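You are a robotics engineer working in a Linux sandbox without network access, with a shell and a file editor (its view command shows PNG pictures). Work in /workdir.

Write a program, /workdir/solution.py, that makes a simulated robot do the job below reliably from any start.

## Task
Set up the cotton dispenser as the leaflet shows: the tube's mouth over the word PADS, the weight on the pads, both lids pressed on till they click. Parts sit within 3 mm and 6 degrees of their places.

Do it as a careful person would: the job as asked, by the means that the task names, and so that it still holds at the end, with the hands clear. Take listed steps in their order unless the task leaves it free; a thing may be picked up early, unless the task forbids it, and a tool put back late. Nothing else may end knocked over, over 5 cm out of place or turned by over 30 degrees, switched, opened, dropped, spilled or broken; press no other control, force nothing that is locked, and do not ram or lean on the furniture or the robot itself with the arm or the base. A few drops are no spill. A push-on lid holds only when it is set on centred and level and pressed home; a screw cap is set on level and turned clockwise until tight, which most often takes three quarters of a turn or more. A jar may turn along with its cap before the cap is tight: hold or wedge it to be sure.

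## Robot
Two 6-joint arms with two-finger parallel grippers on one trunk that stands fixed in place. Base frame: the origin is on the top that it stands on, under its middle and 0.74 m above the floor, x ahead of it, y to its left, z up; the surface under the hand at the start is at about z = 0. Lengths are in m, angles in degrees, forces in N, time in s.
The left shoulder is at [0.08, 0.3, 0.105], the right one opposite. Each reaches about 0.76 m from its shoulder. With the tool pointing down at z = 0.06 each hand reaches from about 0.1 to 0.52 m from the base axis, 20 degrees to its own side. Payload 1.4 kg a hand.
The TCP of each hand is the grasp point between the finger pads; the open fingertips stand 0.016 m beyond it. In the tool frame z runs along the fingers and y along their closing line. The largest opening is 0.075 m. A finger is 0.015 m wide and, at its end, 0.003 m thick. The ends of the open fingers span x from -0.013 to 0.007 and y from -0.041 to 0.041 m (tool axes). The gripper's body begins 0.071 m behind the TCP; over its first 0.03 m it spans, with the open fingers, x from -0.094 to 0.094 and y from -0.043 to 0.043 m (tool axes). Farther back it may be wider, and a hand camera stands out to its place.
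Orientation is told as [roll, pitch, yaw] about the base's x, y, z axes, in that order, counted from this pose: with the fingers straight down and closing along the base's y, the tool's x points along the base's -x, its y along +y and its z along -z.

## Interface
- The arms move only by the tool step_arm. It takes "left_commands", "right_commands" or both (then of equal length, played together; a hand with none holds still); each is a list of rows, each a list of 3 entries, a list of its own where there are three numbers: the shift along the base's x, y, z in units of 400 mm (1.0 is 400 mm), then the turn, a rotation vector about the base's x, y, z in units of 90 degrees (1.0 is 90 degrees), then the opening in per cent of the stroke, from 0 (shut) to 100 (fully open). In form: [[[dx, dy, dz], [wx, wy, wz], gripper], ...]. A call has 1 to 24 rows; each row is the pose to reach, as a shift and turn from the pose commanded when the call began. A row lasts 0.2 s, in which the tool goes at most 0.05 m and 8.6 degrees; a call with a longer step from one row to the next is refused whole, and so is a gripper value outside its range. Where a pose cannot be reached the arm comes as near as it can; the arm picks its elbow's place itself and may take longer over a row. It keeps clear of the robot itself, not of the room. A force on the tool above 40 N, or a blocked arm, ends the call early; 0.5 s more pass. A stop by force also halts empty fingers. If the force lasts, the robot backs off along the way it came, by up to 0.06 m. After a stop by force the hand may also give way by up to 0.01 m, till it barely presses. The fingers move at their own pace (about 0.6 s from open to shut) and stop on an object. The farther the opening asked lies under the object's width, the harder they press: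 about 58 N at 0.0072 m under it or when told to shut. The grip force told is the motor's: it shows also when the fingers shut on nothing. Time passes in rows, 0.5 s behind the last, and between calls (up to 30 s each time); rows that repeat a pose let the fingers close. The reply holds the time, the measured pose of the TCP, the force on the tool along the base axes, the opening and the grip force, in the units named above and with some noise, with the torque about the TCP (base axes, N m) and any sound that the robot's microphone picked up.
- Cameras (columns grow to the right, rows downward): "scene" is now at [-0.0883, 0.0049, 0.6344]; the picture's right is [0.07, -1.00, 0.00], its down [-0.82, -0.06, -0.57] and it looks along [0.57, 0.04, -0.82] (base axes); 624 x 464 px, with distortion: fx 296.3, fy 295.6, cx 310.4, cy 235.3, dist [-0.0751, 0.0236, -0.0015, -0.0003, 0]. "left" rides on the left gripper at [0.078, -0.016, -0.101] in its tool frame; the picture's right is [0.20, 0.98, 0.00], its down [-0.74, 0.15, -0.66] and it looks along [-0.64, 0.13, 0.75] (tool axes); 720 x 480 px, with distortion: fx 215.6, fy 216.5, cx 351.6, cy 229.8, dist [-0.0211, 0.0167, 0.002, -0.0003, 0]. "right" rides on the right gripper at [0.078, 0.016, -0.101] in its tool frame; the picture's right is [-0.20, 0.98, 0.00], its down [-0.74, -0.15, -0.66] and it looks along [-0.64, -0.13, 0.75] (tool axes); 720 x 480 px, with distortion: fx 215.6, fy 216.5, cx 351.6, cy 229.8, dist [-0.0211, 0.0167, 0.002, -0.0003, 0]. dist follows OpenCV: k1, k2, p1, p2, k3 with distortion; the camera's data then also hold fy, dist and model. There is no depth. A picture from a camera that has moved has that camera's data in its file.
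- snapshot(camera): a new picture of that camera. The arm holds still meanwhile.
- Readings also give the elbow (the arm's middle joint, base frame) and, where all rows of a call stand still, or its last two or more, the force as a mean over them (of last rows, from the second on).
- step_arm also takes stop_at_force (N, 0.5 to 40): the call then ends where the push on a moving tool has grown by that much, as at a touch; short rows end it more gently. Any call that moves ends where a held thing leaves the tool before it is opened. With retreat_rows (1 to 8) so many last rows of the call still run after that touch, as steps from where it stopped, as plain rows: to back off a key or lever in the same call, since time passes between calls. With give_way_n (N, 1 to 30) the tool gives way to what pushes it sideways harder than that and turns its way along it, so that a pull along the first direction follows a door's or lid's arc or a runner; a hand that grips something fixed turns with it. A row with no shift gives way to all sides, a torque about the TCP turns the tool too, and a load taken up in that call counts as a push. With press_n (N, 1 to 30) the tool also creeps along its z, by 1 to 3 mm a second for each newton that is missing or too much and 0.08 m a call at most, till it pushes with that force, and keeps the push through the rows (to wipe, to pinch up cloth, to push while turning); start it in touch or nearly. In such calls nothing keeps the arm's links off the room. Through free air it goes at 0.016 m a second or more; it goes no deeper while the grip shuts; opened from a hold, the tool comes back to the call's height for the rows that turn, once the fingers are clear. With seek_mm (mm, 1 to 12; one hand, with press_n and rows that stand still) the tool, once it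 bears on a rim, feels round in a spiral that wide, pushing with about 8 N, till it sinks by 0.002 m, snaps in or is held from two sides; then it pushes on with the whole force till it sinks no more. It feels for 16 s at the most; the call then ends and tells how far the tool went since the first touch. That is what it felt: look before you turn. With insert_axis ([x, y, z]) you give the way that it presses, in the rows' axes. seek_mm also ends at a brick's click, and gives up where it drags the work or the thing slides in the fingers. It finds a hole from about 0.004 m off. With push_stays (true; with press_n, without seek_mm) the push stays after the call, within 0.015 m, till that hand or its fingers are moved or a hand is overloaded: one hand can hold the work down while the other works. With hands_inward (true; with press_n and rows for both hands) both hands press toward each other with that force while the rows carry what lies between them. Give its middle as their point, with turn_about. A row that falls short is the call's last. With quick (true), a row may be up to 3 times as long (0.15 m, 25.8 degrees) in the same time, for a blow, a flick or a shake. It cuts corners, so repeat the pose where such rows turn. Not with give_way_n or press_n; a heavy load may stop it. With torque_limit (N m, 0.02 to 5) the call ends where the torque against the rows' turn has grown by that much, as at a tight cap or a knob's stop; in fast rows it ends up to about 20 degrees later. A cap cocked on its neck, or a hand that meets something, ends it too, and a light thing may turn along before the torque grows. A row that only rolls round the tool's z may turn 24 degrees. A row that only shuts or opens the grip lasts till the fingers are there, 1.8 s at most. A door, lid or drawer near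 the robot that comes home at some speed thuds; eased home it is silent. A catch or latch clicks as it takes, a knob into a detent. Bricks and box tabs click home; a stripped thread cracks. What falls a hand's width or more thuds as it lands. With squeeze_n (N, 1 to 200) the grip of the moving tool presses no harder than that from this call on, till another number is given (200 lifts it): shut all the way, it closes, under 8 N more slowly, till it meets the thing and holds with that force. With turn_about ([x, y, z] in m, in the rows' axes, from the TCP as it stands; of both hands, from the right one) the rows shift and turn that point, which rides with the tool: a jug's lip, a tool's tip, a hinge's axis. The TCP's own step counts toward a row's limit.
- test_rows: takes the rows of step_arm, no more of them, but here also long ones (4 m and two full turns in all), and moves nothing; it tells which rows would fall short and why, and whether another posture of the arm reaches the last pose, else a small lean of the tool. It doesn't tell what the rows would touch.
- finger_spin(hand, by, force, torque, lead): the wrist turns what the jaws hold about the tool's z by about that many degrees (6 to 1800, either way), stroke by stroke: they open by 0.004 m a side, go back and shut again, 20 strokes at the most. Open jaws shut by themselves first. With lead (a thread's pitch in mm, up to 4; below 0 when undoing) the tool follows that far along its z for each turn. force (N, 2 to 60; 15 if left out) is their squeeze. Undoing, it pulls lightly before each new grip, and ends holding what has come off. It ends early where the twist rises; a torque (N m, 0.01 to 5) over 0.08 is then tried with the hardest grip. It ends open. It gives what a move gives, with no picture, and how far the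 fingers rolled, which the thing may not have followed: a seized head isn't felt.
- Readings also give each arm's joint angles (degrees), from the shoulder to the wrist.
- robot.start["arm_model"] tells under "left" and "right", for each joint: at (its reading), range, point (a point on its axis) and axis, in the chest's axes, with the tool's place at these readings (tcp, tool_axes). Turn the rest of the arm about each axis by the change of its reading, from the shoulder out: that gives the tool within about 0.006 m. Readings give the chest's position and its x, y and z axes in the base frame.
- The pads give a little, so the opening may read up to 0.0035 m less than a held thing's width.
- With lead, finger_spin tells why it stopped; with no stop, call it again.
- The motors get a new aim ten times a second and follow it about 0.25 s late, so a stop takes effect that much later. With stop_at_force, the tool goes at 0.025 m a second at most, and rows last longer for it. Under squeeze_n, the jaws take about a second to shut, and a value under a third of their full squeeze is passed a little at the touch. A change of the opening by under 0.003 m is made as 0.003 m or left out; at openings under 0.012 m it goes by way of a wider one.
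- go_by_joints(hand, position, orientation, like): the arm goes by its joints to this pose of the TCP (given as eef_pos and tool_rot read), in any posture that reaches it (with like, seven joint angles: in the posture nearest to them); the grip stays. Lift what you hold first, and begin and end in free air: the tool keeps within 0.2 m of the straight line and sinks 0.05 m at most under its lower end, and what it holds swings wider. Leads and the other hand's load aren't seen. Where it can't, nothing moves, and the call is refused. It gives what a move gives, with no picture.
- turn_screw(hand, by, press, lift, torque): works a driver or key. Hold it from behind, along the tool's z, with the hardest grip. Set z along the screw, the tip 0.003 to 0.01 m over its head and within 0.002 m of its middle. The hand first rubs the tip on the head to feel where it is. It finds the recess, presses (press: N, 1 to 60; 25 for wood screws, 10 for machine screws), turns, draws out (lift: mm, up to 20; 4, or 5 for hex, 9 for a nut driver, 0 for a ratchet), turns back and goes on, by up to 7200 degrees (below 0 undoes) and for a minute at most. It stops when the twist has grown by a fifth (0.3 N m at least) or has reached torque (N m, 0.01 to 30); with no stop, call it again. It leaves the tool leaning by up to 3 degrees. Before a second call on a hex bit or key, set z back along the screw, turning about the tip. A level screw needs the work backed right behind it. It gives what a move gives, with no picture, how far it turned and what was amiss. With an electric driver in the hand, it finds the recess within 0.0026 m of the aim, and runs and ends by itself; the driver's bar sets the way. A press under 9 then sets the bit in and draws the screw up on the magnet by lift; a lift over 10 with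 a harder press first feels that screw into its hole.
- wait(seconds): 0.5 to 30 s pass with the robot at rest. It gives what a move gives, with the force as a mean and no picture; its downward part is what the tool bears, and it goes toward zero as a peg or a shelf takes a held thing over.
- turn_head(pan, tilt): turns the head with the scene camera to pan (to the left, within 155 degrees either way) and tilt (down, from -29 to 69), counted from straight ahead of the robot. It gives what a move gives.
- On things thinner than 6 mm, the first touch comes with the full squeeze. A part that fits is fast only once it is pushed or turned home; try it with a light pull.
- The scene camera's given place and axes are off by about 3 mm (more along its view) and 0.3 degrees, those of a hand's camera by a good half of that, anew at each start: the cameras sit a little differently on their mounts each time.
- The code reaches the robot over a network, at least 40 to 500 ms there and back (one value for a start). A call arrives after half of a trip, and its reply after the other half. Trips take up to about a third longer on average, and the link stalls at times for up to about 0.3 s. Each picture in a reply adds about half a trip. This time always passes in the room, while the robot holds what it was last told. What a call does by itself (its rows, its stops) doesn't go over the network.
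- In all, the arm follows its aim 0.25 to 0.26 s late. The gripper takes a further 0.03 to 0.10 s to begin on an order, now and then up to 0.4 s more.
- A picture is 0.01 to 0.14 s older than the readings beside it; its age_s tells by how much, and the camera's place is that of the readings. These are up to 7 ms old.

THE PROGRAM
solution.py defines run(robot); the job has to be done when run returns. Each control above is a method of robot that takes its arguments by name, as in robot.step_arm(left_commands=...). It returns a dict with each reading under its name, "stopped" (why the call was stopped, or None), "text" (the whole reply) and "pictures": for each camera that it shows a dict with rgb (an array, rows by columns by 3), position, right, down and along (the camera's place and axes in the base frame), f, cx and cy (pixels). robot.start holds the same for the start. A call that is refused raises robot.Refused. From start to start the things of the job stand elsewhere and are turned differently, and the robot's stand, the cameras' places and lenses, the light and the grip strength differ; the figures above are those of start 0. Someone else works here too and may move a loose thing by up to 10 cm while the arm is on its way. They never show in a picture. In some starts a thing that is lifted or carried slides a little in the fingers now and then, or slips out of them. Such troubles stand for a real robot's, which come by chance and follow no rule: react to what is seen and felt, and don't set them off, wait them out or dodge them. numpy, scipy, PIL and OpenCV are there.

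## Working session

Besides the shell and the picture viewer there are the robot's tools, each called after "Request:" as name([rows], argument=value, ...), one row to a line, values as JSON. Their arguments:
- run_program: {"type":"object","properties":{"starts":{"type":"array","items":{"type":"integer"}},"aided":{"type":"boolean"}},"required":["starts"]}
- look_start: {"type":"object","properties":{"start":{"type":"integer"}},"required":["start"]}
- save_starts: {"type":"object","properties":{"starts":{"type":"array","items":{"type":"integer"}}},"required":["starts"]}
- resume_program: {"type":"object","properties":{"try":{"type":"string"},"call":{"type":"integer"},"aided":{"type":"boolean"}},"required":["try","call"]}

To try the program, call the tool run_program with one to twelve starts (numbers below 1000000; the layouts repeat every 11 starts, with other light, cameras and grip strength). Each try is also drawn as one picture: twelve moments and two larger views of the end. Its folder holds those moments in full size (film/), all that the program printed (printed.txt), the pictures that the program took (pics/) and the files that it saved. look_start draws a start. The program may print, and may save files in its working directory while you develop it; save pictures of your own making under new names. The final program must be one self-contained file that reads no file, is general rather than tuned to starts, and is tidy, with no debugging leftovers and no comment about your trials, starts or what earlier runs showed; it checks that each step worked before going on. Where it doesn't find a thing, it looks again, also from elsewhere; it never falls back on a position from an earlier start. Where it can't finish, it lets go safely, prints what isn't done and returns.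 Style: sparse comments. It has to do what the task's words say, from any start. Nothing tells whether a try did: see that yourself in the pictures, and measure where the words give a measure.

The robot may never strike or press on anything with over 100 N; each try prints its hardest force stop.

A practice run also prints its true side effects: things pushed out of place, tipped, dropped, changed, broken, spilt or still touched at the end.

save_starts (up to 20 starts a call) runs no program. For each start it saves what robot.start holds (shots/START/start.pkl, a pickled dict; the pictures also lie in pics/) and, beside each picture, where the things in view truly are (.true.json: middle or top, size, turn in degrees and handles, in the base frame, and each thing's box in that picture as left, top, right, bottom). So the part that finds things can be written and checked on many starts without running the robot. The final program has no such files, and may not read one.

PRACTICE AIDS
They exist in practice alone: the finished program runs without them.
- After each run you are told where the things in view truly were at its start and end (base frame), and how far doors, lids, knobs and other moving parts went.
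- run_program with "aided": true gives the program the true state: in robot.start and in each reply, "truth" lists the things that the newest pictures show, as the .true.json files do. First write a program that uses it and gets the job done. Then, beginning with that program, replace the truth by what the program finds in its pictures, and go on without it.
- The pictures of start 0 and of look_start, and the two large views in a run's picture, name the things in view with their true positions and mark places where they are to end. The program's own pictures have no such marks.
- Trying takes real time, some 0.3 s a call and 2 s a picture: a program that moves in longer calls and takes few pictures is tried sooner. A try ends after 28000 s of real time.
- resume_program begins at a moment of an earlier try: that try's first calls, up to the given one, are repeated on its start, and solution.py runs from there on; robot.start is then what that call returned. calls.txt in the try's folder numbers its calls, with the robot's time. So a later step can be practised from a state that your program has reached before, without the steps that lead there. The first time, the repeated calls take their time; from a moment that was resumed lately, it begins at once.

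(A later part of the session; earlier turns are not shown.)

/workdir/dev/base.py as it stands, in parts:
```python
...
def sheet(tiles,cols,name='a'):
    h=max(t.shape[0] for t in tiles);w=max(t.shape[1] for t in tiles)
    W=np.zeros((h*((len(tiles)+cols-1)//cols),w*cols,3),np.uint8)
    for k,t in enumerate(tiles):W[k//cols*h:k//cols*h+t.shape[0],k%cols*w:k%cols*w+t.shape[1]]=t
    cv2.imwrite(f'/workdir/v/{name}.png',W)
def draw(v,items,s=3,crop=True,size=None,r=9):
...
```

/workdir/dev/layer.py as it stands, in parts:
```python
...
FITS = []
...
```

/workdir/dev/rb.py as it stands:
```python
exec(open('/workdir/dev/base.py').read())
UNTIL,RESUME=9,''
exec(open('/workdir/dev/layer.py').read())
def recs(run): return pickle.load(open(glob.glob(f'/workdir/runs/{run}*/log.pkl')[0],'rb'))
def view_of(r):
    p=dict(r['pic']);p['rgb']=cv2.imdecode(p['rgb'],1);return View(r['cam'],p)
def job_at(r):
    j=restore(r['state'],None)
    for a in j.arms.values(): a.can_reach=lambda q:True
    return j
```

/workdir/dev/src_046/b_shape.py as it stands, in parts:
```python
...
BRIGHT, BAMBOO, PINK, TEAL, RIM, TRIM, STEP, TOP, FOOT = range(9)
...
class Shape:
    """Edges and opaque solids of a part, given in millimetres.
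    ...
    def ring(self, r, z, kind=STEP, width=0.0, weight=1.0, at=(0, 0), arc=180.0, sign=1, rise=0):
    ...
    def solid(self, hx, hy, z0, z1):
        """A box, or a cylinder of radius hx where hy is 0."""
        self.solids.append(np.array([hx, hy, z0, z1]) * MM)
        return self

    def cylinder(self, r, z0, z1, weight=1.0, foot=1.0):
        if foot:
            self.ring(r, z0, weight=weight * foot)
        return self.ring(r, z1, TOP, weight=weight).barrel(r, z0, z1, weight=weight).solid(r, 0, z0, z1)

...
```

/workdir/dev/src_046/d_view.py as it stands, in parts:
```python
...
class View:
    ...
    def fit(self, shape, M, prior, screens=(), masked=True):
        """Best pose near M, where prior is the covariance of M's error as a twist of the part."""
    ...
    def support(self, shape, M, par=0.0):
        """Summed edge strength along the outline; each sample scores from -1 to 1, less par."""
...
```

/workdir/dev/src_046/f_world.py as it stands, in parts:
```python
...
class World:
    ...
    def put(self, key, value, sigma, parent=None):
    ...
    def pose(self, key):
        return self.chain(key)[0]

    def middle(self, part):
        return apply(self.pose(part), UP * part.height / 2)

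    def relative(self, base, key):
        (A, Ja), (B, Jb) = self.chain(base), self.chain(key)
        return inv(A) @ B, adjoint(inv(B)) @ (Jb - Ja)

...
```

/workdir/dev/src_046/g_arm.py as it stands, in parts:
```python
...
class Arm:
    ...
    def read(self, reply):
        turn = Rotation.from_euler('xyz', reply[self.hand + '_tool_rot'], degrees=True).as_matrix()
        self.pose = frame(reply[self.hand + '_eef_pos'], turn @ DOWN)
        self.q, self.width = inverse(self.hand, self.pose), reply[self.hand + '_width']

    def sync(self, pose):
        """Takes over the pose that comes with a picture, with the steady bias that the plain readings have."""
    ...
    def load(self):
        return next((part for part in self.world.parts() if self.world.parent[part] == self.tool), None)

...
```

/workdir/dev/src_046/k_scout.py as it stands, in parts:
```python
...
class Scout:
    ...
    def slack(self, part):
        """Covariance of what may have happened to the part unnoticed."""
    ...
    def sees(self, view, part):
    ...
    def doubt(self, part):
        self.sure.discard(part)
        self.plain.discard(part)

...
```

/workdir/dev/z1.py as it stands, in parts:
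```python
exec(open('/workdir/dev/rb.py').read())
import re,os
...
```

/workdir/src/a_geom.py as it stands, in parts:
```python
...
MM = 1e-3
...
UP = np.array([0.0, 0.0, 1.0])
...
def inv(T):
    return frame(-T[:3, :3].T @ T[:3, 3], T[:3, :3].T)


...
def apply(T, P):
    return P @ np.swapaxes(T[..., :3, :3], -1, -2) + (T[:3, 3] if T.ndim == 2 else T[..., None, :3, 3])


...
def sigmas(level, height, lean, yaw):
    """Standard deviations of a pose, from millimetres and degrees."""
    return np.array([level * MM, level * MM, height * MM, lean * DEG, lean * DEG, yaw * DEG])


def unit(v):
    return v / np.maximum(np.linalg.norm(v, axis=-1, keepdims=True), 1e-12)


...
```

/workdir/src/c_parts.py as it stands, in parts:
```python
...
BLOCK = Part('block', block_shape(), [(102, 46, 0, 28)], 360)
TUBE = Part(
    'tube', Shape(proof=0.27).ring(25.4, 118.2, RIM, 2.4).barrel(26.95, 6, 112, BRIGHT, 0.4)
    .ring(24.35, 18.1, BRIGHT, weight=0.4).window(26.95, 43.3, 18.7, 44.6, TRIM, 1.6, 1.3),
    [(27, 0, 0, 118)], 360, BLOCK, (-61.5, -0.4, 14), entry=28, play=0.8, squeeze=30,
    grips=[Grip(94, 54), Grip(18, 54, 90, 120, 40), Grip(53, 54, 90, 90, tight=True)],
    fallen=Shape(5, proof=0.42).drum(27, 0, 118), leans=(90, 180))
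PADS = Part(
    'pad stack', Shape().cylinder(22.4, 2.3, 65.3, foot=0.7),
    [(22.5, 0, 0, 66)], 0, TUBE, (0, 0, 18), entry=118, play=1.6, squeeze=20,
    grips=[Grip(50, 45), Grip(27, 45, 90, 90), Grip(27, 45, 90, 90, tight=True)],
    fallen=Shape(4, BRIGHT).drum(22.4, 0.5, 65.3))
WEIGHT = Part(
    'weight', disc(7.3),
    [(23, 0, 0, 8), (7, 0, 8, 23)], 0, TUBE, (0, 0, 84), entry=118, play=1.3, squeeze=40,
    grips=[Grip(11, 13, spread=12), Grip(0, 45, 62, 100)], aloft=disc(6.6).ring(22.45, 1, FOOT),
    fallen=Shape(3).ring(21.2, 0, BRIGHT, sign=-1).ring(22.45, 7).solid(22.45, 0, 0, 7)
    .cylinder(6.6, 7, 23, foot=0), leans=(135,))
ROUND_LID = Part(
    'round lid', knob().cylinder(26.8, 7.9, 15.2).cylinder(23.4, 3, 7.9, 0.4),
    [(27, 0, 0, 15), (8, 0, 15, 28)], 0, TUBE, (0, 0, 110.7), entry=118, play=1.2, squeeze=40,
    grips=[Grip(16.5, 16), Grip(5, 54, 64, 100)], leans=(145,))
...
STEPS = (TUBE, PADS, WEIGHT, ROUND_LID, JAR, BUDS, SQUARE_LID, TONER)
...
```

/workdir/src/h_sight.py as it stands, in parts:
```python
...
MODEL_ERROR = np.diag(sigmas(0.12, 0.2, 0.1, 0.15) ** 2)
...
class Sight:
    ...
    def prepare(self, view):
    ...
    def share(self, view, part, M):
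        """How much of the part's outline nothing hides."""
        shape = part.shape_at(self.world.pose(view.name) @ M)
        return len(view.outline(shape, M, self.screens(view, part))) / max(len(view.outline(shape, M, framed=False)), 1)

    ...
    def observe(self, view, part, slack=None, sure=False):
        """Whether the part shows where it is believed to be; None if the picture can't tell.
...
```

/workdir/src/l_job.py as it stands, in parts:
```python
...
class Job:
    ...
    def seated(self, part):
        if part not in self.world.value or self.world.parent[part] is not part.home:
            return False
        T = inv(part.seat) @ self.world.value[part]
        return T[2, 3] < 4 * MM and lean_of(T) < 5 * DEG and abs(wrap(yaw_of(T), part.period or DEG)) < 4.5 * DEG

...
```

```bash
cd /workdir; sed -n 1,40p src/b_shape.py; cat > dev/z2.py <<'E'
exec(open('/workdir/dev/rb.py').read())
import re,os
runs=[f.split('/')[-2] for f in sorted(glob.glob('/workdir/runs/%s*/log.pkl'%sys.argv[1]))]
out=[]
for run in runs:
    for r in recs(run):
        if r['kind']!='pic': continue
        j0=job_at(r);w=j0.world
        if BLOCK not in w.value: continue
        v=None
        for part in STEPS:
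            if not (part.home is BLOCK or j0.seated(part.home)): continue
            if part in w.value and isinstance(w.parent[part],tuple): continue
            k=STEPS.index(part)
            if k and not j0.seated(STEPS[k-1]): continue
            if k<7 and STEPS[k+1].home is not BLOCK and STEPS[k+1] in w.value and w.parent[STEPS[k+1]] is not None: continue
            if k<6 and j0.seated(STEPS[k+2]): continue
            j=job_at(r);w=j.world;there=j.seated(part)
            v=v or j.sight.prepare(view_of(r))
            if r['cam']!='scene': j.arms[r['cam']].sync(v.told@inv(w.told[r['cam']]))
            w.put(part,part.seat,sigmas(0.6*part.play/MM,1.5,0.5,2),part.home)
            M=w.relative(r['cam'],part)[0];sh=j.sight.share(v,part,M);d=np.linalg.norm(w.middle(part)-w.pose(r['cam'])[:3,3])
            if sh<0.6 or (r['cam']!='scene' and d>0.36): continue
            j.scout.sees(v,BLOCK)
            if part.home is not BLOCK: j.sight.observe(v,part.home)
            j.scout.doubt(part);FITS.clear()
            res=j.sight.observe(v,part,j.scout.slack(part));q=max([f.quality for f in FITS if f] or [0])
            out.append((part.name,r['cam']=='scene',bool(there),res,q,d,sh,run,r['n'],j.seated(part)))
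pickle.dump(out,open('/tmp/z2_%s.pkl'%sys.argv[2],'wb'))
E
(timeout 500 python dev/z2.py '050_start16[012]' a & timeout 500 python dev/z2.py '050_start16[345]' b; wait); cat > dev/z3.py <<'E'
import pickle,glob,numpy as np
o=sum((pickle.load(open(f,'rb')) for f in glob.glob('/tmp/z2_*.pkl')),[])
for name in dict.fromkeys(x[0] for x in o):
  for sc in (False,True):
    for there in (True,False):
        X=[x for x in o if x[:3]==(name,sc,there)]
        if X: print(name,'scene' if sc else 'hand ','there' if there else 'empty',len(X),'seen',sum(x[3] is True for x in X),'seated',sum(x[3] is True and x[9] for x in X),'q',np.percentile([x[4] for x in X],[0,10,50,90,100]).round(2))
E
python dev/z3.py
```

```text
# ---------------------------------------------------------------- models of the parts

# Kinds of edge: steps to a brighter, bamboo, pink or teal inside; bright and teal lines; any step;
# the edge of a top face, which is brighter than the wall under it; the near foot of a wall.
BRIGHT, BAMBOO, PINK, TEAL, RIM, TRIM, STEP, TOP, FOOT = range(9)
MIXES = np.float32([[0.33, 0.34, 0.33], [0.4, 0.5, -0.9], [1.1, -2.6, 1.5], [-1.5, 0.4, 1.1],
                    [0.33, 0.34, 0.33], [-1, 0.4, 0.3]])


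class Shape:
    """Edges and opaque solids of a part, given in millimetres.

    skin: the kind of its outline. proof: the quality of fit that shows it to be there.
    """

    def __init__(self, spacing=4.0, skin=STEP, proof=0.45):
        self.spacing, self.skin, self.proof = spacing, skin, proof
        self.rows = np.zeros((0, 12))
        self.barrels = []
        self.solids = []

    @staticmethod
    def _rows(P, along, out, kind, width, weight):
        one = np.ones((len(P), 1))
        return np.hstack([P * MM, along * one * MM, out * one, one * [kind, width * MM, weight]])

    def _line(self, a, b, out, kind, width=0.0, weight=1.0):
        a, b = np.array(a, float), np.array(b, float)
        n = max(1, round(np.linalg.norm(b - a) / self.spacing))
        P = a + np.outer((np.arange(n) + 0.5) / n, b - a)
        return self._rows(P, (b - a) / n, unit(np.array(out, float)), kind, width, weight)

    def line(self, a, b, out, kind=STEP, width=0.0, weight=1.0):
        self.rows = np.vstack([self.rows, self._line(a, b, out, kind, width, weight)])
        return self

    def ring(self, r, z, kind=STEP, width=0.0, weight=1.0, at=(0, 0), arc=180.0, sign=1, rise=0):
        n = max(6, round(2 * arc * DEG * r / self.spacing))
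        a = ((np.arange(n) + 0.5) / n * 2 - 1) * arc * DEG
        out = np.c_[np.sin(a), -np.cos(a), 0 * a]
tube hand  there 25 seen 22 seated 22 q [0.07 0.26 0.58 0.66 0.7 ]
tube hand  empty 33 seen 0 seated 0 q [0.02 0.03 0.1  0.17 0.24]
tube scene there 22 seen 22 seated 22 q [0.29 0.42 0.54 0.7  0.7 ]
tube scene empty 30 seen 0 seated 0 q [0.06 0.07 0.11 0.14 0.16]
pad stack hand  there 8 seen 6 seated 6 q [0.34 0.37 0.51 0.62 0.7 ]
pad stack hand  empty 24 seen 4 seated 1 q [0.29 0.33 0.41 0.46 0.54]
pad stack scene there 6 seen 6 seated 6 q [0.38 0.41 0.52 0.56 0.57]
pad stack scene empty 21 seen 18 seated 7 q [0.36 0.4  0.42 0.47 0.6 ]
weight hand  there 9 seen 8 seated 8 q [0.43 0.46 0.57 0.65 0.68]
weight hand  empty 16 seen 8 seated 2 q [0.26 0.33 0.45 0.47 0.52]
weight scene there 9 seen 9 seated 9 q [0.4  0.4  0.45 0.5  0.6 ]
weight scene empty 10 seen 9 seated 5 q [0.36 0.4  0.44 0.53 0.55]
round lid hand  there 38 seen 32 seated 32 q [0.33 0.42 0.61 0.82 0.87]
round lid hand  empty 8 seen 0 seated 0 q [0.17 0.17 0.2  0.28 0.37]
round lid scene there 36 seen 36 seated 36 q [0.63 0.65 0.71 0.8  0.86]
round lid scene empty 4 seen 0 seated 0 q [0.05 0.05 0.08 0.11 0.12]
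jar hand  there 4 seen 4 seated 4 q [0.37 0.42 0.57 0.64 0.66]
jar hand  empty 10 seen 0 seated 0 q [0.11 0.12 0.14 0.17 0.2 ]
jar scene there 10 seen 10 seated 10 q [0.24 0.26 0.39 0.56 0.59]
jar scene empty 28 seen 1 seated 1 q [0.11 0.12 0.16 0.19 0.22]
bud sheaf hand  there 4 seen 1 seated 1 q [0.41 0.42 0.44 0.57 0.62]
bud sheaf hand  empty 4 seen 0 seated 0 q [0.07 0.07 0.08 0.09 0.09]
bud sheaf scene there 4 seen 2 seated 2 q [0.34 0.35 0.44 0.56 0.58]
bud sheaf scene empty 11 seen 0 seated 0 q [0.05 0.05 0.12 0.17 0.17]
square lid hand  there 30 seen 27 seated 27 q [0.41 0.48 0.74 0.81 0.82]
square lid hand  empty 4 seen 0 seated 0 q [0.17 0.17 0.18 0.24 0.26]
square lid scene there 9 seen 9 seated 9 q [0.68 0.69 0.78 0.81 0.86]
square lid scene empty 1 seen 0 seated 0 q [0.05 0.05 0.05 0.05 0.05]
toner hand  there 4 seen 4 seated 4 q [0.6  0.6  0.65 0.7  0.71]
toner hand  empty 15 seen 0 seated 0 q [0.1  0.12 0.17 0.22 0.25]
toner scene empty 10 seen 0 seated 0 q [0.12 0.13 0.19 0.2  0.25]
```

```bash
cd /workdir; cat > dev/z4.py <<'E'
exec(open('/workdir/dev/rb.py').read())
o=sum((pickle.load(open(f,'rb')) for f in glob.glob('/tmp/z2_*.pkl')),[])
o=[x for x in o if x[0] in('pad stack','weight') and not x[1]]
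tiles={}
for run in dict.fromkeys(x[7] for x in o):
    R={r['n']:r for r in recs(run) if r['kind']=='pic'}
    for x in o:
        if x[7]!=run: continue
        r=R[x[8]];j=job_at(r);w=j.world;v=j.sight.prepare(view_of(r));j.scout.sees(v,BLOCK);j.sight.observe(v,TUBE)
        im=draw(v,[(TUBE.shape,w.relative(r['cam'],TUBE)[0])],size=190,r=0)[::-1,::-1].copy()
        tiles.setdefault((x[0],x[2]),[]).append(im)
T=[]
for k in (('pad stack',False),('weight',False),('weight',True)):
    X=tiles[k];X=X[::max(1,len(X)//8)][:8];T+=X+[X[0]*0]*(8-len(X))
sheet(T,8,'m1')
E
python dev/z4.py
```

```text
(no output)
```

View /workdir/v/m1.png

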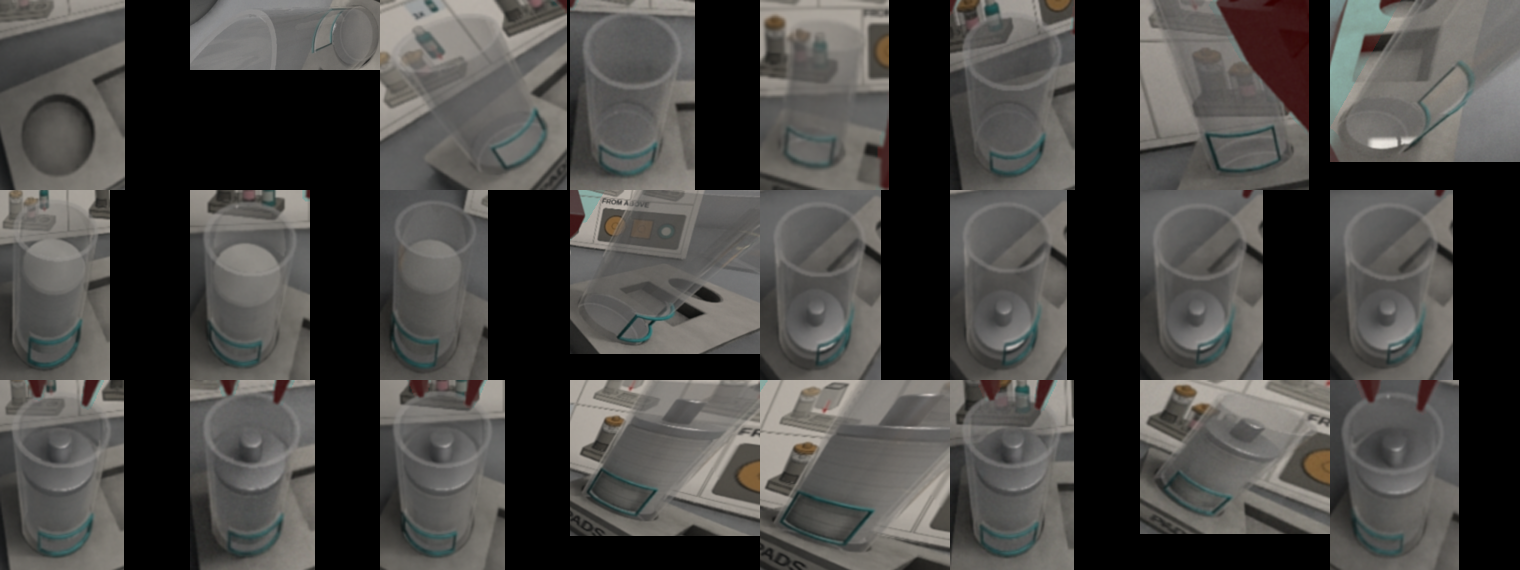

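```bash
cd /workdir; sed -n 40,119p src/b_shape.py; ls runs/0[345]*/log.pkl | cut -d/ -f2 | cut -d_ -f1 | uniq -c | tr '\n' ' '; cat > dev/z5.py <<'E'
exec(open('/workdir/dev/rb.py').read())
import re,os
out=[]
for run in [f.split('/')[-2] for f in sorted(glob.glob('/workdir/runs/0[345]*/log.pkl'))][int(sys.argv[1])::2]:
  try:
    for r in recs(run):
        if r['kind']!='pic' or r['cam']=='scene': continue
        j=job_at(r);w=j.world
        if BLOCK not in w.value or not j.seated(TUBE) or w.parent.get(ROUND_LID) is not None: continue
        if any(a.load() for a in j.arms.values()) or (run=='050_start162' and r['n']>230): continue
        d=np.array(r['pic']['position'])-apply(w.pose(TUBE),UP*.09)
        if np.linalg.norm(d)>.36 or unit(d)[2]<.5: continue
        v=j.sight.prepare(view_of(r));j.scout.sees(v,BLOCK)
        if not j.sight.observe(v,TUBE): continue
        out.append(dict(r,run=run,level=int(j.seated(PADS))+int(j.seated(WEIGHT))))
  except Exception as e: print(run,e)
pickle.dump(out,open('/tmp/z5_%s.pkl'%sys.argv[1],'wb'));print(len(out))
E
(timeout 500 python dev/z5.py 0 & timeout 500 python dev/z5.py 1; wait)
```

```text
        out = np.c_[np.sin(a), -np.cos(a), 0 * a]
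        along = np.cross(UP, out) * 2 * arc * DEG * r / n
        rows = self._rows(out * r + [*at, z], along, UP * rise if rise else out * sign, kind, width, weight)
        self.rows = np.vstack([self.rows, rows])
        return self

    def rect(self, hx, hy, z, kind=STEP, width=0.0, weight=1.0, at=(0, 0), cut=1.0, sign=1):
        c = np.array([*at, z])
        for s in (-1, 1):
            self.line(c + [cut - hx, s * hy, 0], c + [hx - cut, s * hy, 0], (0, s * sign, 0), kind, width, weight)
            self.line(c + [s * hx, cut - hy, 0], c + [s * hx, hy - cut, 0], (s * sign, 0, 0), kind, width, weight)
        return self

    def window(self, r, arc, z0, z1, kind, width=0.0, weight=1.0):
        for s, z in ((1, z0), (-1, z1)):
            x, y = s * r * np.sin(arc * DEG), -r * np.cos(arc * DEG)
            self.line((x, y, z0 + 1), (x, y, z1 - 1), (s * y, -s * x, 0), kind, width, weight)
            self.ring(r, z, kind, width, weight, arc=arc - 2, rise=s)
        return self

    def barrel(self, r, z0, z1, kind=STEP, weight=1.0, core=0.0):
        """An upright wall at the distance r round a square of half-width core."""
        self.barrels.append((r, z0, z1, kind, weight, np.array(list(product((-core, core), repeat=2)))))
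        return self

    def solid(self, hx, hy, z0, z1):
        """A box, or a cylinder of radius hx where hy is 0."""
        self.solids.append(np.array([hx, hy, z0, z1]) * MM)
        return self

    def cylinder(self, r, z0, z1, weight=1.0, foot=1.0):
        if foot:
            self.ring(r, z0, weight=weight * foot)
        return self.ring(r, z1, TOP, weight=weight).barrel(r, z0, z1, weight=weight).solid(r, 0, z0, z1)

    def drum(self, r, z0, z1):
        return self.ring(r, z0).ring(r, z1).barrel(r, z0, z1).solid(r, 0, z0, z1)

    def box(self, h, z0, z1):
        for x, y in product((-h, h), repeat=2):
            self.line((x, y, z0 + 1), (x, y, z1 - 1), (x, y, 0))
        return self.rect(h, h, z0).rect(h, h, z1).solid(h, h, z0, z1)

    def on_table(self):
        """The same shape where it is sure to be brighter than its own shadow."""
        shape = copy(self)
        shape.skin = BRIGHT if self.skin == STEP else self.skin
        return shape

    def edges(self, eye):
        """All edge samples, with the outlines of the upright walls as seen from eye."""
        rows = [self.rows]
        for r, z0, z1, kind, weight, corners in self.barrels:
            x, y = (eye[:2] / MM - corners).T
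            for s in (-1, 1) if np.hypot(x, y).min() > 1.5 * r else ():
                a = np.arctan2(y, x) + s * np.arccos(r / np.hypot(x, y))
                k = np.argmin(s * wrap(a - np.arctan2(eye[1], eye[0])))
                out = np.array([np.cos(a[k]), np.sin(a[k])])
                end = corners[k] + r * out
                rows.append(self._line((*end, z0), (*end, z1), (*out, 0), kind, 0, weight))
        return np.vstack(rows)

    def hides(self, eye, P, shrink=0.0, reach=1.0):
        """Which rays from eye through the points P meet a solid before reach."""
        d = P - eye
        d = np.where(np.abs(d) < 1e-9, 1e-9, d)
        hit = np.zeros(len(P), bool)
        for hx, hy, z0, z1 in self.solids:
            spans = [(np.array([[z0 + shrink], [z1 - shrink]]) - eye[2]) / d[:, 2]]
            if hy:
                spans += [(np.array([[shrink - h], [h - shrink]]) - eye[i]) / d[:, i] for i, h in enumerate((hx, hy))]
            else:
                a, b = (d[:, :2] ** 2).sum(1), d[:, :2] @ eye[:2]
                root = np.sqrt(np.maximum(b * b - a * (eye[:2] @ eye[:2] - (hx - shrink) ** 2), 0))
                spans.append(np.array([-b - root, -b + root]) / a)
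            spans = np.array(spans)
            hit |= np.maximum(spans.min(1).max(0), 0) < np.minimum(spans.max(1).min(0), reach)
        return hit


     11 030      12 032      12 033      12 034      12 035      11 036       2 038       2 039       2 040       2 041      11 042       1 044       1 045       1 047       1 048       1 049       7 050 145
185
```

```bash
cd /workdir; cat > dev/z6.py <<'E'
exec(open('/workdir/dev/rb.py').read())
R=sum((pickle.load(open(f,'rb')) for f in glob.glob('/tmp/z5_*.pkl')),[])
S={PADS:dict(ring=Shape(3).ring(22.4,65.3,BRIGHT)),WEIGHT:dict(knob=Shape(1.5).cylinder(6.6,7.3,23,foot=0),knobf=Shape(1.5).cylinder(6.6,7.3,23),top=Shape(1.5).ring(6.6,23,BRIGHT),
 tb=Shape(1.5).ring(6.6,23,BRIGHT).ring(6.6,7.3,BRIGHT,sign=-1).solid(6.5,0,7.3,22.9))}
res={}
for r in R:
    j=job_at(r);w=j.world;v=j.sight.prepare(view_of(r));j.scout.sees(v,BLOCK);j.sight.observe(v,TUBE)
    for k,part in enumerate((PADS,WEIGHT)):
        if r['level'] not in (k,k+1): continue
        w.put(part,part.seat,sigmas(0.6*part.play/MM,1.5,0.5,2),part.home)
        M,H=w.relative(r['cam'],part)
        if j.sight.share(v,part,M)<.6: continue
        for n,sh in S[part].items():
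            f=v.fit(sh,M,H@w.cov@H.T+4*MODEL_ERROR)
            res.setdefault((part.name,n,r['level']>k),[]).append((f.quality if f else 0,v.support(sh,f.pose)/f.count if f else 0,r['run'],r['n']))
for k in sorted(res):
    X=res[k];print(k,len(X),'q',np.percentile([x[0] for x in X],[0,3,10,50,90,97,100]),'sup',np.percentile([x[1] for x in X],[0,3,10,50,90,97,100]))
pickle.dump(res,open('/tmp/z6.pkl','wb'))
E
python dev/z6.py
```

```text
('pad stack', 'ring', False) 111 q [0.01 0.02 0.04 0.08 0.13 0.18 0.27] sup [-0.32 -0.25 -0.23 -0.1   0.06  0.2   0.41]
('pad stack', 'ring', True) 112 q [0.43 0.56 0.62 0.7  0.77 0.79 0.84] sup [0.56 0.62 0.68 0.81 0.9  0.91 0.94]
('weight', 'knob', False) 110 q [0.05 0.11 0.12 0.17 0.26 0.3  0.44] sup [0.23 0.27 0.3  0.39 0.5  0.59 0.72]
('weight', 'knob', True) 95 q [0.27 0.27 0.3  0.37 0.47 0.52 0.58] sup [0.53 0.54 0.56 0.66 0.76 0.8  0.89]
('weight', 'knobf', False) 110 q [0.07 0.1  0.12 0.16 0.22 0.24 0.34] sup [0.2  0.27 0.3  0.39 0.49 0.54 0.61]
('weight', 'knobf', True) 95 q [0.24 0.27 0.3  0.38 0.47 0.55 0.63] sup [0.49 0.57 0.59 0.69 0.77 0.81 0.9 ]
('weight', 'tb', False) 110 q [0.01 0.06 0.09 0.12 0.17 0.2  0.29] sup [-0.48 -0.21 -0.04  0.13  0.25  0.31  0.49]
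('weight', 'tb', True) 95 q [0.24 0.29 0.32 0.4  0.47 0.52 0.69] sup [0.24 0.45 0.47 0.57 0.7  0.77 0.92]
('weight', 'top', False) 110 q [0.11 0.12 0.13 0.17 0.23 0.33 0.43] sup [-0.42 -0.14  0.07  0.29  0.44  0.53  0.84]
('weight', 'top', True) 95 q [0.29 0.34 0.38 0.5  0.59 0.63 0.66] sup [0.1  0.41 0.46 0.59 0.75 0.81 0.91]
```

```bash
cd /workdir; cat src/i_plan.py; grep -n -e TROUBLE -e "plan " -e "!! [Dm]" -e search runs/050_start153/out.txt | cut -c1-150 | sed -n 10,75p
```

```text
# ---------------------------------------------------------------- planning

PARKED = np.array([0, -38, -8, -50, 0, 0]) * DEG
ATTITUDES = pointing(YAWS, TILTS[:, None])
CLUTTER = ((0.03, 0.035), (0.17, 0.125))  # what stands beyond the tape: how far from it, how high
REGRASP = 3.0
Transfer = namedtuple('Transfer', 'cost part arm grip grasp turn spot')


def hover(part):
    """How far above its grasp the hand is clear of the part."""
    return part.height - part.grip.tip + 0.025


def sunk(part):
    """Height of the part's foot in its home when the fingers let go; wide grips can't follow it in."""
    return max(part.seat[2, 3], part.entry - part.grip.tip + (-15 if part is WEIGHT else 3) * MM)


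def righted(T):
    """The pose in which a part comes to rest that is let go on the table at T."""
    return upright(*T[:2, 3], 0, yaw_of(T)) if lean_of(T) < 75 * DEG else T


def depth_into(body, P):
    """Signed distance of points from a part's solids."""
    best = np.inf
    for hx, hy, z0, z1 in body:
        x, y, z = np.abs(P[..., 0]), np.abs(P[..., 1]), np.abs(P[..., 2] - (z0 + z1) / 2) - (z1 - z0) / 2
        d = np.array([x - hx, y - hy, z] if hy else [np.hypot(x, y) - hx, z])
        best = np.minimum(best, np.linalg.norm(d.clip(0), axis=0) + np.minimum(d.max(0), 0))
    return best


class Planner:
    """Chooses postures and ways that keep clear of everything known."""

    def __init__(self, world, arms):
        self.world, self.arms, self.wall, self.tape = world, arms, 0.7, -0.55
        self.whim, self.dice = 0.0, np.random.default_rng(0)  # so that a failed grasp isn't tried for ever

    def table(self, past_tape=0.005):
        return np.array([[0.06, self.tape - past_tape], [0.62, self.wall]])

    def clearance(self, hand, q, width, ignore=(), load=None):
        """Least distance for each posture; load holds the points of a carried part in the tool frame."""
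        world = self.world
        P, radii = balls(hand, q + world.offset(hand), width)
        P = apply(world.stand(hand), P)
        if load is not None:
            P, radii = np.concatenate([apply(world.reach(hand, q), load), P], 1), np.r_[np.zeros(len(load)), radii]
        table = 2 * P[..., 2] - radii + np.where(radii < 3 * MM, 8, -8) * MM  # only fingers and load may graze it
        gaps = [table, self.wall - P[..., 1], np.hypot(P[..., 0], P[..., 1]) - 0.045]
        for part in world.parts():
            if part not in ignore and world.parent[part] != (hand, 'tool'):
                gaps.append(depth_into(part.body, apply(inv(world.pose(part)), P)))
        other = next(side for side in SIDES if side != hand)
        centres, sizes = balls(other, PARKED[None], STROKE)
        gaps += [np.linalg.norm(P - c, axis=-1) - r - 0.04 for c, r in zip(centres[0, :-2:3], sizes[:-2:3])]
        gaps.append(depth_into([(0.062, 0, -0.2, 0.07), (0.045, 0.12, -0.2, -0.03)], P - ROOTS[other]))
        for far, high in CLUTTER:
            gaps.append(np.hypot((P[..., 1] - self.tape + far).clip(0), (P[..., 2] - high).clip(0)) + 0.01)
        return (np.min(gaps, 0) - radii).min(1)

    def cost(self, hand, poses, width, ignore=(), lifts=(0,)):
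        """How awkward each tool pose is, with the ways straight up from it; inf if it won't do."""
        q = self.world.aim(hand, raised(poses.reshape(-1, 4, 4), np.array(lifts)[:, None]))
        slack = leeway(q).min(0)
        able = (slack > 2.5 * DEG) & (q[..., 2].min(0) > -60 * DEG)
        cost = np.full(len(slack), np.inf)
        if able.any():
            gap = np.min([self.clearance(hand, level[able], width, ignore) for level in q], 0)
            room = np.min([elbow_room(hand, level[able], width) for level in q], 0)
            cost[able] = (((q[0, able, 4:] / [50 * DEG, 70 * DEG]) ** 2).sum(1)
                          + (q[0, able, 1].clip(0) / (55 * DEG)) ** 4
                          + ((q[:, able, 2].min(0) + 40 * DEG).clip(None, 0) / (10 * DEG)) ** 2
                          + ((10 * DEG - slack[able]).clip(0) / (3.5 * DEG)) ** 2
                          + np.where(room > 2 * MM, ((0.016 - room).clip(0) / 0.004) ** 2, np.inf)
                          + np.where(gap > 2 * MM, ((0.022 - gap).clip(0) / 0.005) ** 2, np.inf))
        return cost.reshape(poses.shape[:-2])

    def blindness(self, hand, poses, point, ignore):
        """A cost for each tool pose from which the shoulder or other parts stand in the camera's view."""
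        world = self.world
        eyes = (poses @ world.told[hand])[..., :3, 3]
        share = np.linspace(0.3, 0.7, 5).reshape(-1, *[1] * (eyes.ndim - 1))
        P = eyes + share[..., None] * (point - eyes)
        free = [depth_into(part.body, apply(inv(world.pose(part)), P)) for part in world.parts() if part not in ignore]
        free.append(depth_into([(0.055, 0, -0.2, 0.03)], P - ROOTS[hand]))
        return ((0.06 - (np.min(free, 0) / share).min(0)).clip(0) / 0.02) ** 2

    def ease(self, part, grip, T, width, rise=0.0, ignore=(), slope=0.12):
        """Cost of each grasp of the part at T, by hand, tilt and yaw; slope limits that of the jaws' closing line."""
        poses, clear = T @ grip.grasps, hover(part)
        level = np.abs(poses[..., 2, 1]) < slope
        costs = np.full((2, *level.shape), np.inf)
        for cost, hand in zip(costs, SIDES):
            cost[level] = self.cost(hand, poses[level], width, [part, *ignore], (0, clear / 2, max(clear, rise)))
        return costs

    def taking(self, part, grip, start):
        G, middle = grip.grasps, apply(start, UP * part.height / 2)
        costs = self.ease(part, grip, start, grip.gape, slope=0.8 if grip.tight else 0.6)
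        costs += grip.costs + ((start @ G)[..., 2, 1] / 0.15) ** 2
        for cost, hand in zip(costs, SIDES):
            cost += self.blindness(hand, start @ G, middle, [part, BLOCK])
            cost += self.whim * (self.dice.random(grip.costs.shape) + self.dice.random())
            if part is TONER:  # its turn shows only in the label
                cost += (((G @ self.world.told[hand])[..., 1, 3] - 0.02).clip(0) / 0.025) ** 2
        return costs

    def homing(self, part):
        entry, depth = self.world.pose(part.home) @ upright(*part.seat[:2, 3], part.entry), part.entry - sunk(part)
        costs = self.ease(part, part.grip, raised(entry, -depth), part.grip.width + 8 * MM, depth + 0.015,
                          [part.home] * (part.home is not BLOCK))
        ignore = [part, part.home, BLOCK, PADS, WEIGHT, BUDS]
        return costs + [self.blindness(hand, entry @ part.grip.grasps, entry[:3, 3], ignore) for hand in SIDES]

    def transfer(self, part, grip, take, give, spot=None):
        """The grasp that costs least at both ends, where the part's symmetry leaves its turn free."""
        step = 1 if grip.lean and part.period > np.pi else max(1, round(part.period / YAWS[1]))
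        total = sum(cost.reshape(2, len(grip.costs), -1, step).min(2) for cost in (take, give))
        total = total[..., :1] if part.period == 90 * DEG else total
        h, t, k = np.unravel_index(total.argmin(), total.shape)
        i, j = (k + step * cost[h, t, k::step].argmin() for cost in (take, give))
        arm = self.arms[list(SIDES)[h]]
        return Transfer(total[h, t, k], part, arm, grip, grip.grasps[t, i], YAWS[j] - YAWS[i], spot)

    def open_table(self, part, near, far, border, room):
        """A grid of points on the table that leave room to the arms' feet and to all other parts."""
        across = np.arange(self.tape + border, self.wall - border - 0.04, 0.04)
        P = np.array(list(product(np.arange(near, far, 0.04), across, [0.01])))
        gaps = [depth_into(other.body, apply(inv(self.world.pose(other)), P))
                for other in self.world.parts() if other is not part]
        return P[np.min(gaps + [np.hypot(*(P - root)[:, :2].T) - 0.06 for root in ROOTS.values()], 0) > room]

    def free_spots(self, part, grip, turns):
        """Poses on the table in which the grip can leave the part."""
        P = self.open_table(part, 0.2, 0.46, 0.06, 0.04 + max(part.radius, part.height / 2 if grip.lean else 0))
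        return np.array([upright(x, y, 0, yaw) @ part.leaning(grip.lean) for x, y, _ in P for yaw in turns])

    def shift(self, part, onward, least=np.inf):
        """The transfer to a spot on the table that costs least with the onward cost from there; else None."""
        start, best = self.world.pose(part), None
        for grip in part.grips_at(start):
            take = self.taking(part, grip, start)
            turns = YAWS[::12] if grip.lean or part.period > np.pi else YAWS[:12:6] if part.period else [0]
            for spot in self.free_spots(part, grip, turns):
                total = 3 * np.linalg.norm((spot - start)[:2, 3])
                if total + take.min() + 0.3 < least:
                    first = self.transfer(part, grip, take, self.ease(part, grip, spot, grip.gape), spot)
                    total += first.cost
                    if total + 0.3 < least and (total := total + onward(righted(spot))) < least:
                        best, least = first, total
        return best

    def next_move(self, part):
        """The transfer home, or one to a spot on the table from which that is handier; else None."""
        start, grip, home = self.world.pose(part), part.grip, self.homing(part)

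        def onward(T):
            give = home
            if lean_of(T) > 45 * DEG:
                standing = self.ease(part, grip, upright(*T[:2, 3]), grip.gape)
                give = np.full(home.shape, 3 * REGRASP) + standing.min(2, keepdims=True)
            return self.transfer(part, grip, self.taking(part, grip, T), give)

        direct = onward(start)
        least = direct.cost - REGRASP if lean_of(start) < 45 * DEG else np.inf
        return self.shift(part, lambda T: onward(T).cost, least) or (direct if np.isfinite(least) else None)

    def make_room(self, part, loose):
        """The transfer that takes one of the loose parts out of the way, if they bar the part's move; else None."""
        world, saved, middle = self.world, self.world.save(), self.world.middle(part)

        def crowding(T):
            return 200 * max(0.22 - np.hypot(*T[:2, 3] - middle[:2]), 0)

        near = [other for other in loose if other not in (part, BLOCK) and crowding(world.pose(other))]
        for other in sorted(near, key=lambda other: -crowding(world.pose(other))):
            world.forget(other)
            if self.next_move(part):
                world.restore(saved)
                return self.shift(other, crowding)
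        world.restore(saved)
        return None

    def rest_for(self, arm, part):
        """A spot on the table where the arm can put down the part as it holds it."""
        rolls = YAWS[::12 if part.period == 90 * DEG else 4] if arm.hold.lean else np.zeros(1)
        spots = (self.free_spots(part, arm.hold, YAWS[::3])[:, None] @ upright(0, 0, 0, rolls)).reshape(-1, 4, 4)
        far = np.linalg.norm(spots[:, :2, 3] - self.world.pose(part)[:2, 3], axis=1)
        hold = self.world.value[part]
        _, T = self.best([arm.hand], spots @ inv(hold), arm.hold.gape, [part], (0, 0.03), lambda hand: 5 * far)
        return T @ hold

    def best(self, hands, poses, width, ignore=(), lifts=(0,), bias=lambda hand: 0):
        """The handiest arm and pose among the tool poses."""
        costs = np.array([(self.cost(hand, poses, width, ignore, lifts) + bias(hand)).ravel() for hand in hands])
        h, i = np.unravel_index(costs.argmin(), costs.shape)
        if np.isinf(costs[h, i]):
            raise Trouble('no arm reaches the place')
        return self.arms[list(hands)[h]], poses.reshape(-1, 4, 4)[i]

    def viewpoint(self, hands, point, ignore=()):
        """An arm and a new pose from which its camera sees a point on the table."""
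        far = (np.array([[0.175], [0.11]]) / np.cos(TILTS))[..., None]
        poses = frame(point - ATTITUDES[..., 2] * far[..., None], ATTITUDES)
        cost = ((TILTS[:, None] - 10 * DEG) / (25 * DEG)) ** 2 + ((far - 0.175) / 0.05) ** 2
        cost = cost + self.whim * np.cos(YAWS - self.dice.choice(YAWS))

        def bias(hand):
            same = np.linalg.norm((poses @ self.world.told[hand] - self.world.pose(hand))[..., :3, 3], axis=-1) < 0.05
            return cost + 2 * same + self.blindness(hand, poses, point, [BLOCK, *ignore])

        return self.best(hands, poses, STROKE, bias=bias)

    def line(self, arm, T):
        """Postures along the straight way to a tool pose."""
        start = self.world.pose(arm.tool)
        way = untwist(inv(start) @ T)
        path = self.world.aim(arm.hand, np.array([start @ twist(way * t) for t in np.linspace(0.125, 1, 8)]))
        if leeway(path).min() < min(0.0, leeway(arm.q) - DEG):
            raise Trouble(f'the {arm.hand} arm has no straight way to its goal')
        return path

    def via(self, hand, q, height, band=(0, 1)):
        """A posture like q with the tool at the given height, drawn into a band round the shoulder."""
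        T = forward(hand, q)
        out = (T[:3, 3] - ROOTS[hand]) * [1, 1, 0]
        point = ROOTS[hand] * [1, 1, 0] + unit(out) * np.clip(np.linalg.norm(out), *band) + UP * height
        leans = spin(2, q[0]) @ spin(1, -np.arange(0, 60, 2) * DEG) @ spin(2, -q[0])
        postures = inverse(hand, frame(point, leans @ T[:3, :3]))
        able = leeway(postures) > 4 * DEG
        return postures[able.argmax()] if able.any() else q

    def route(self, arm, goal):
        """Postures along a way to the goal posture."""
        world, hand = self.world, arm.hand
        if leeway(goal) < 0:
            raise Trouble(f'the goal is beyond the reach of the {hand} arm')
        load = arm.load() and apply(world.value[arm.load()], arm.load().hull)
        heights = forward(hand, np.array([arm.q, goal]))[:, 2, 3]
        ways = [[arm.q, goal]]
        for rise, band in product((0.02, 0.05, 0.08, 0.12, 0.16, 0.21), ((0, 1), (0.22, 0.4), (0.25, 0.3))):
            stops = [self.via(hand, q, max(z, heights.min() + rise), band) for q, z in zip(ways[0], heights)]
            ways.append([arm.q, *stops, goal])
        rated = []
        for stops in ways:
            path = np.vstack([np.linspace(a, b, int(np.abs(b - a).max() / (2.5 * DEG)) + 2)[1:]
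                              for a, b in zip(stops, stops[1:])])
            T = world.reach(hand, path)
            low = apply(T, TIP[None] if load is None else load)[..., 2].min(1)
            room = elbow_room(hand, path, arm.width) + 0.002
            gap = np.minimum(self.clearance(hand, path, arm.width, load=load), room)
            length = np.linalg.norm(np.diff(T[:, :3, 3], axis=0), axis=1).sum()
            if gap.min() > min(0.006, gap[0] - 0.002, gap[-1] - 0.002):
                risk = 300 * ((0.035 - gap).clip(0) ** 2).sum() + 50 * ((0.05 - low).clip(0) ** 2).sum()
                rated.append((length + risk, path))
        for _, path in sorted(rated, key=lambda way: way[0])[:8]:
            if arm.can_reach(path[::-(len(path) // 8 + 1)][::-1]):
                return path
        raise Trouble(f'the {hand} arm finds no free way')


37:[3 10]   search scene jar True 4.4s err [ 5.2 -4.5 -0. ] 1.0
39:[3 10]   search scene weight False 0.5s 
92:[22 70]   search scene weight False 0.8s 
105:[26 79]   search right weight True 0.9s err [-0.5 -2.8 -0.5] 0.0
139:[35 95] plan left cost 0.1 grip 0 roll 0 False
158:[47 116] !! DROPPED tube from [315. 214.  64.]
160:[49 120] TROUBLE insert practice drop
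161:[49 120] TROUBLE step practice drop
184:[57 131]   search scene tube False 0.4s 
188:[57 131]   search scene tube True 28.3s err [ 1.3 -2.  -0.3] 0.7
201:[60 158] plan left cost 19.6 grip 0 roll 17 [0.32 0.39 0.  ]
248:[85 207] plan left cost 0.3 grip 0 roll 0 False
301:[113 250] plan left cost 0.1 grip 0 roll 0 False
320:[126 276] !! DROPPED pad stack from [293. 178. 173.]
322:[128 281] TROUBLE insert practice drop
323:[128 281] TROUBLE step practice drop
345:[136 292]   search scene pad stack True 0.1s err [-136.1  -61.3  133.5] -0.0
355:[139 299]   search left pad stack False 0.1s err [-136.1  -61.3  133.5] 0.0
359:[139 299]   search left pad stack False 6.0s err [-136.1  -61.3  133.5] 0.0
372:[144 316]   search right pad stack False 0.3s err [-136.1  -61.3  133.5] 0.0
375:[144 316]   search right pad stack False 8.4s err [-136.1  -61.3  133.5] 0.0
388:[147 326]   search right pad stack False 0.1s 
390:[147 326]   search right pad stack False 7.3s 
402:[152 344]   search left pad stack False 0.1s 
405:[152 344]   search left pad stack True 9.0s err [-128.4 -491.4  -12. ] 0.0
416:[157 363]   search right pad stack False 0.1s err [-128.6 -490.4  -12. ] 0.0
421:[157 363]   search right pad stack False 5.3s err [-128.6 -490.4  -12. ] 0.0
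434:[163 379]   search left pad stack False 0.0s err [-128.7 -490.2  -12. ] 0.0
437:[163 379]   search left pad stack False 4.5s err [-128.7 -490.2  -12. ] 0.0
451:[168 395]   search right pad stack False 0.0s 
453:[168 395]   search right pad stack False 7.2s 
465:[173 411]   search left pad stack False 0.0s 
468:[173 411]   search left pad stack False 7.4s 
480:[178 427]   search right pad stack False 0.5s 
485:[178 427]   search right pad stack False 15.6s 
496:[181 443]   search right pad stack False 0.2s 
502:[181 443]   search right pad stack False 10.7s 
514:[186 464]   search left pad stack False 0.0s 
516:[186 464]   search left pad stack False 5.6s 
527:[190 479]   search left pad stack False 0.0s 
529:[190 479]   search left pad stack False 4.5s 
541:[196 497]   search right pad stack False 0.2s 
543:[196 497]   search right pad stack False 8.6s 
554:[199 511]   search right pad stack False 0.0s 
556:[199 511]   search right pad stack False 9.7s 
559:[203 524]   search scene pad stack False 0.0s 
561:[203 524]   search scene pad stack False 4.1s 
563:[205 531]   search scene pad stack False 0.0s 
565:[205 531]   search scene pad stack False 5.0s 
567:[207 537]   search scene pad stack False 0.0s 
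569:[207 537]   search scene pad stack False 4.0s 
570:[207 537] TROUBLE step the pad stack is nowhere to be seen
588:[211 544]   search scene pad stack False 0.1s 
592:[211 544]   search scene pad stack True 23.5s err [-264.8 -474.8   24.8] -0.0
602:[215 565]   search left pad stack False 0.0s err [-264.8 -474.8   24.8] -0.0
605:[215 565]   search left pad stack False 6.4s err [-264.8 -474.8   24.8] -0.0
629:[224 586]   search right pad stack False 0.1s 
632:[224 586]   search right pad stack False 23.6s 
644:[229 616]   search left pad stack False 0.0s 
648:[229 616]   search left pad stack True 37.0s err [ 8.5 -1.2 -2.4] -0.0
659:[232 650] plan left cost 18.6 grip 1 roll -33 [0.36 0.46 0.02]
703:[257 706] plan left cost 7.8 grip 0 roll -0 [0.4  0.31 0.  ]
749:[283 761] plan left cost 1.3 grip 0 roll 0 False
825:[324 827] plan left cost 0.6 grip 0 roll 0 False
874:[349 869] plan left cost 0.1 grip 0 roll 0 False
877:[352 878] !! moved round lid [0.217, 0.417, 0.014] [0.149, 0.414, 0.014] tilt 0 yaw -52.0 -42.0
```

```bash
cd /workdir; grep -h -B1 "== true in block" runs/03[2-9]*/out.txt runs/04*/out.txt runs/05*/out.txt | grep " obs " | sed 's/^.*obs [a-z]* //; s/ q.*//; s/ d \[.*//' | sort | uniq -c; cat src/f_world.py | sed -n 1,121p
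```

```text
      8 bud sheaf None
     67 bud sheaf True
      2 jar False
      1 jar None
     74 jar True
      4 pad stack None
     75 pad stack True
     79 round lid True
     74 square lid True
     73 toner True
     81 tube True
      1 weight None
     79 weight True
# ---------------------------------------------------------------- where everything is

class World:
    """Kalman filter over a tree of poses: the parts, the cameras, and the arms with their errors."""

    WANDER = sigmas(1.0, 1.0, 0.25, 0.25)

    def __init__(self):
        self.slot, self.parent, self.told, self.value = {}, {}, {}, {}
        self.posture, self.heading = {}, {}
        self.cov = np.zeros((0, 0))
        self.put('scene', np.eye(4), sigmas(3.5, 7, 0.35, 0.35))

    def add_arm(self, hand, q, mount):
        self.posture[hand], self.heading[hand], self.told[hand] = q, np.zeros(6), mount
        self.put((hand, 'zero'), np.zeros(6), np.array([1.2, 1.2, 1.2, 2.2, 2.2, 2.2]) * DEG)
        self.put((hand, 'play'), np.array([-0.2, 0, 0, 0, -0.2, -0.1]) * DEG, np.full(6, 0.1 * DEG))
        self.put((hand, 'root'), frame(ROOTS[hand]), sigmas(7, 6, 0.7, 0.7))
        self.put((hand, 'tool'), np.eye(4), self.WANDER, (hand, 'root'))
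        self.put(hand, np.eye(4), sigmas(1.8, 3.5, 0.2, 0.2), (hand, 'tool'))

    def put(self, key, value, sigma, parent=None):
        if key not in self.slot:
            self.slot[key] = slice(len(self.cov), len(self.cov) + 6)
            self.cov = np.pad(self.cov, (0, 6))
        i = self.slot[key]
        self.cov[i] = self.cov[:, i] = 0
        self.cov[i, i] = np.diag(sigma ** 2)
        self.parent[key], self.value[key] = parent, value

    def forget(self, part):
        self.value.pop(part, None)
        self.parent[part] = None

    def save(self):
        return dict(self.slot), dict(self.parent), dict(self.value), self.cov.copy()

    def restore(self, saved):
        self.slot, self.parent, self.value, self.cov = (item.copy() for item in saved)

    def parts(self):
        return [key for key in self.value if isinstance(key, Part)]

    def offset(self, hand):
        return self.value[hand, 'zero'] + self.value[hand, 'play'] * self.heading[hand]

    def chain(self, key):
        """A pose in the base frame, and its twist per error of the state."""
        if key is None:
            return np.eye(4), np.zeros((6, len(self.cov)))
        T, J = self.chain(self.parent[key])
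        if isinstance(key, tuple) and key[1] == 'tool':
            hand = key[0]
            tool, points, axes = skeleton(hand, self.posture[hand] + self.offset(hand))
            T = T @ frame(-ROOTS[hand])
            J[:, self.slot[hand, 'zero']] = adjoint(T) @ np.c_[np.cross(points, axes), axes].T
            J[:, self.slot[hand, 'play']] = J[:, self.slot[hand, 'zero']] * self.heading[hand]
            T = T @ tool
        T = T @ self.told.get(key, np.eye(4)) @ self.value[key]
        J[:, self.slot[key]] = adjoint(T)
        return T, J

    def pose(self, key):
        return self.chain(key)[0]

    def middle(self, part):
        return apply(self.pose(part), UP * part.height / 2)

    def relative(self, base, key):
        (A, Ja), (B, Jb) = self.chain(base), self.chain(key)
        return inv(A) @ B, adjoint(inv(B)) @ (Jb - Ja)

    def stand(self, hand):
        return self.value[hand, 'root'] @ frame(-ROOTS[hand])

    def aim(self, hand, T):
        """The joint readings with which the tool truly is at T."""
        return inverse(hand, inv(self.stand(hand)) @ T @ inv(self.value[hand, 'tool'])) - self.offset(hand)

    def reach(self, hand, q):
        return self.stand(hand) @ forward(hand, q + self.offset(hand)) @ self.value[hand, 'tool']

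    def move(self, hand, q, heading):
        """New joint readings; the error that the arm's model leaves over fades with the way gone."""
        key = hand, 'tool'
        keep, i = np.exp(-np.linalg.norm(q - self.posture[hand]) / (50 * DEG)), self.slot[key]
        self.value[key] = twist(keep * untwist(self.value[key]))
        self.cov[i] *= keep
        self.cov[:, i] *= keep
        self.cov[i, i] += np.diag(self.WANDER ** 2) * (1 - keep ** 2)
        self.posture[hand], self.heading[hand] = q, heading

    def jolt(self, key, sigma, height=0.0):
        """Covariance of a disturbance along the base's axes, about a point on the part's axis."""
        A = adjoint(frame(UP * height, self.pose(key)[:3, :3].T))
        return A * sigma ** 2 @ A.T

    def loosen(self, key, cov):
        self.cov[self.slot[key], self.slot[key]] += cov

    def attach(self, key, parent):
        self.value[key], H = self.relative(parent, key)
        self.parent[key] = parent
        self.cov[self.slot[key]] = H @ self.cov
        self.cov[:, self.slot[key]] = self.cov @ H.T

    def update(self, H, info, pull, floor=0.0):
        gain = self.cov @ H.T @ np.linalg.inv(np.eye(len(H)) + info @ (H @ self.cov @ H.T + floor))
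        step = gain @ pull
        self.cov -= gain @ info @ H @ self.cov
        self.cov = (self.cov + self.cov.T) / 2
        for key, value in self.value.items():
            d = step[self.slot[key]]
            self.value[key] = value + d if value.ndim == 1 else value @ twist(d)

    def assume(self, base, key, T, sigma):
        """Takes in that the pose of key on base is T, within sigma."""
        M, H = self.relative(base, key)
        self.update(H, np.diag(sigma ** -2), untwist(inv(M) @ T) / sigma ** 2)
```

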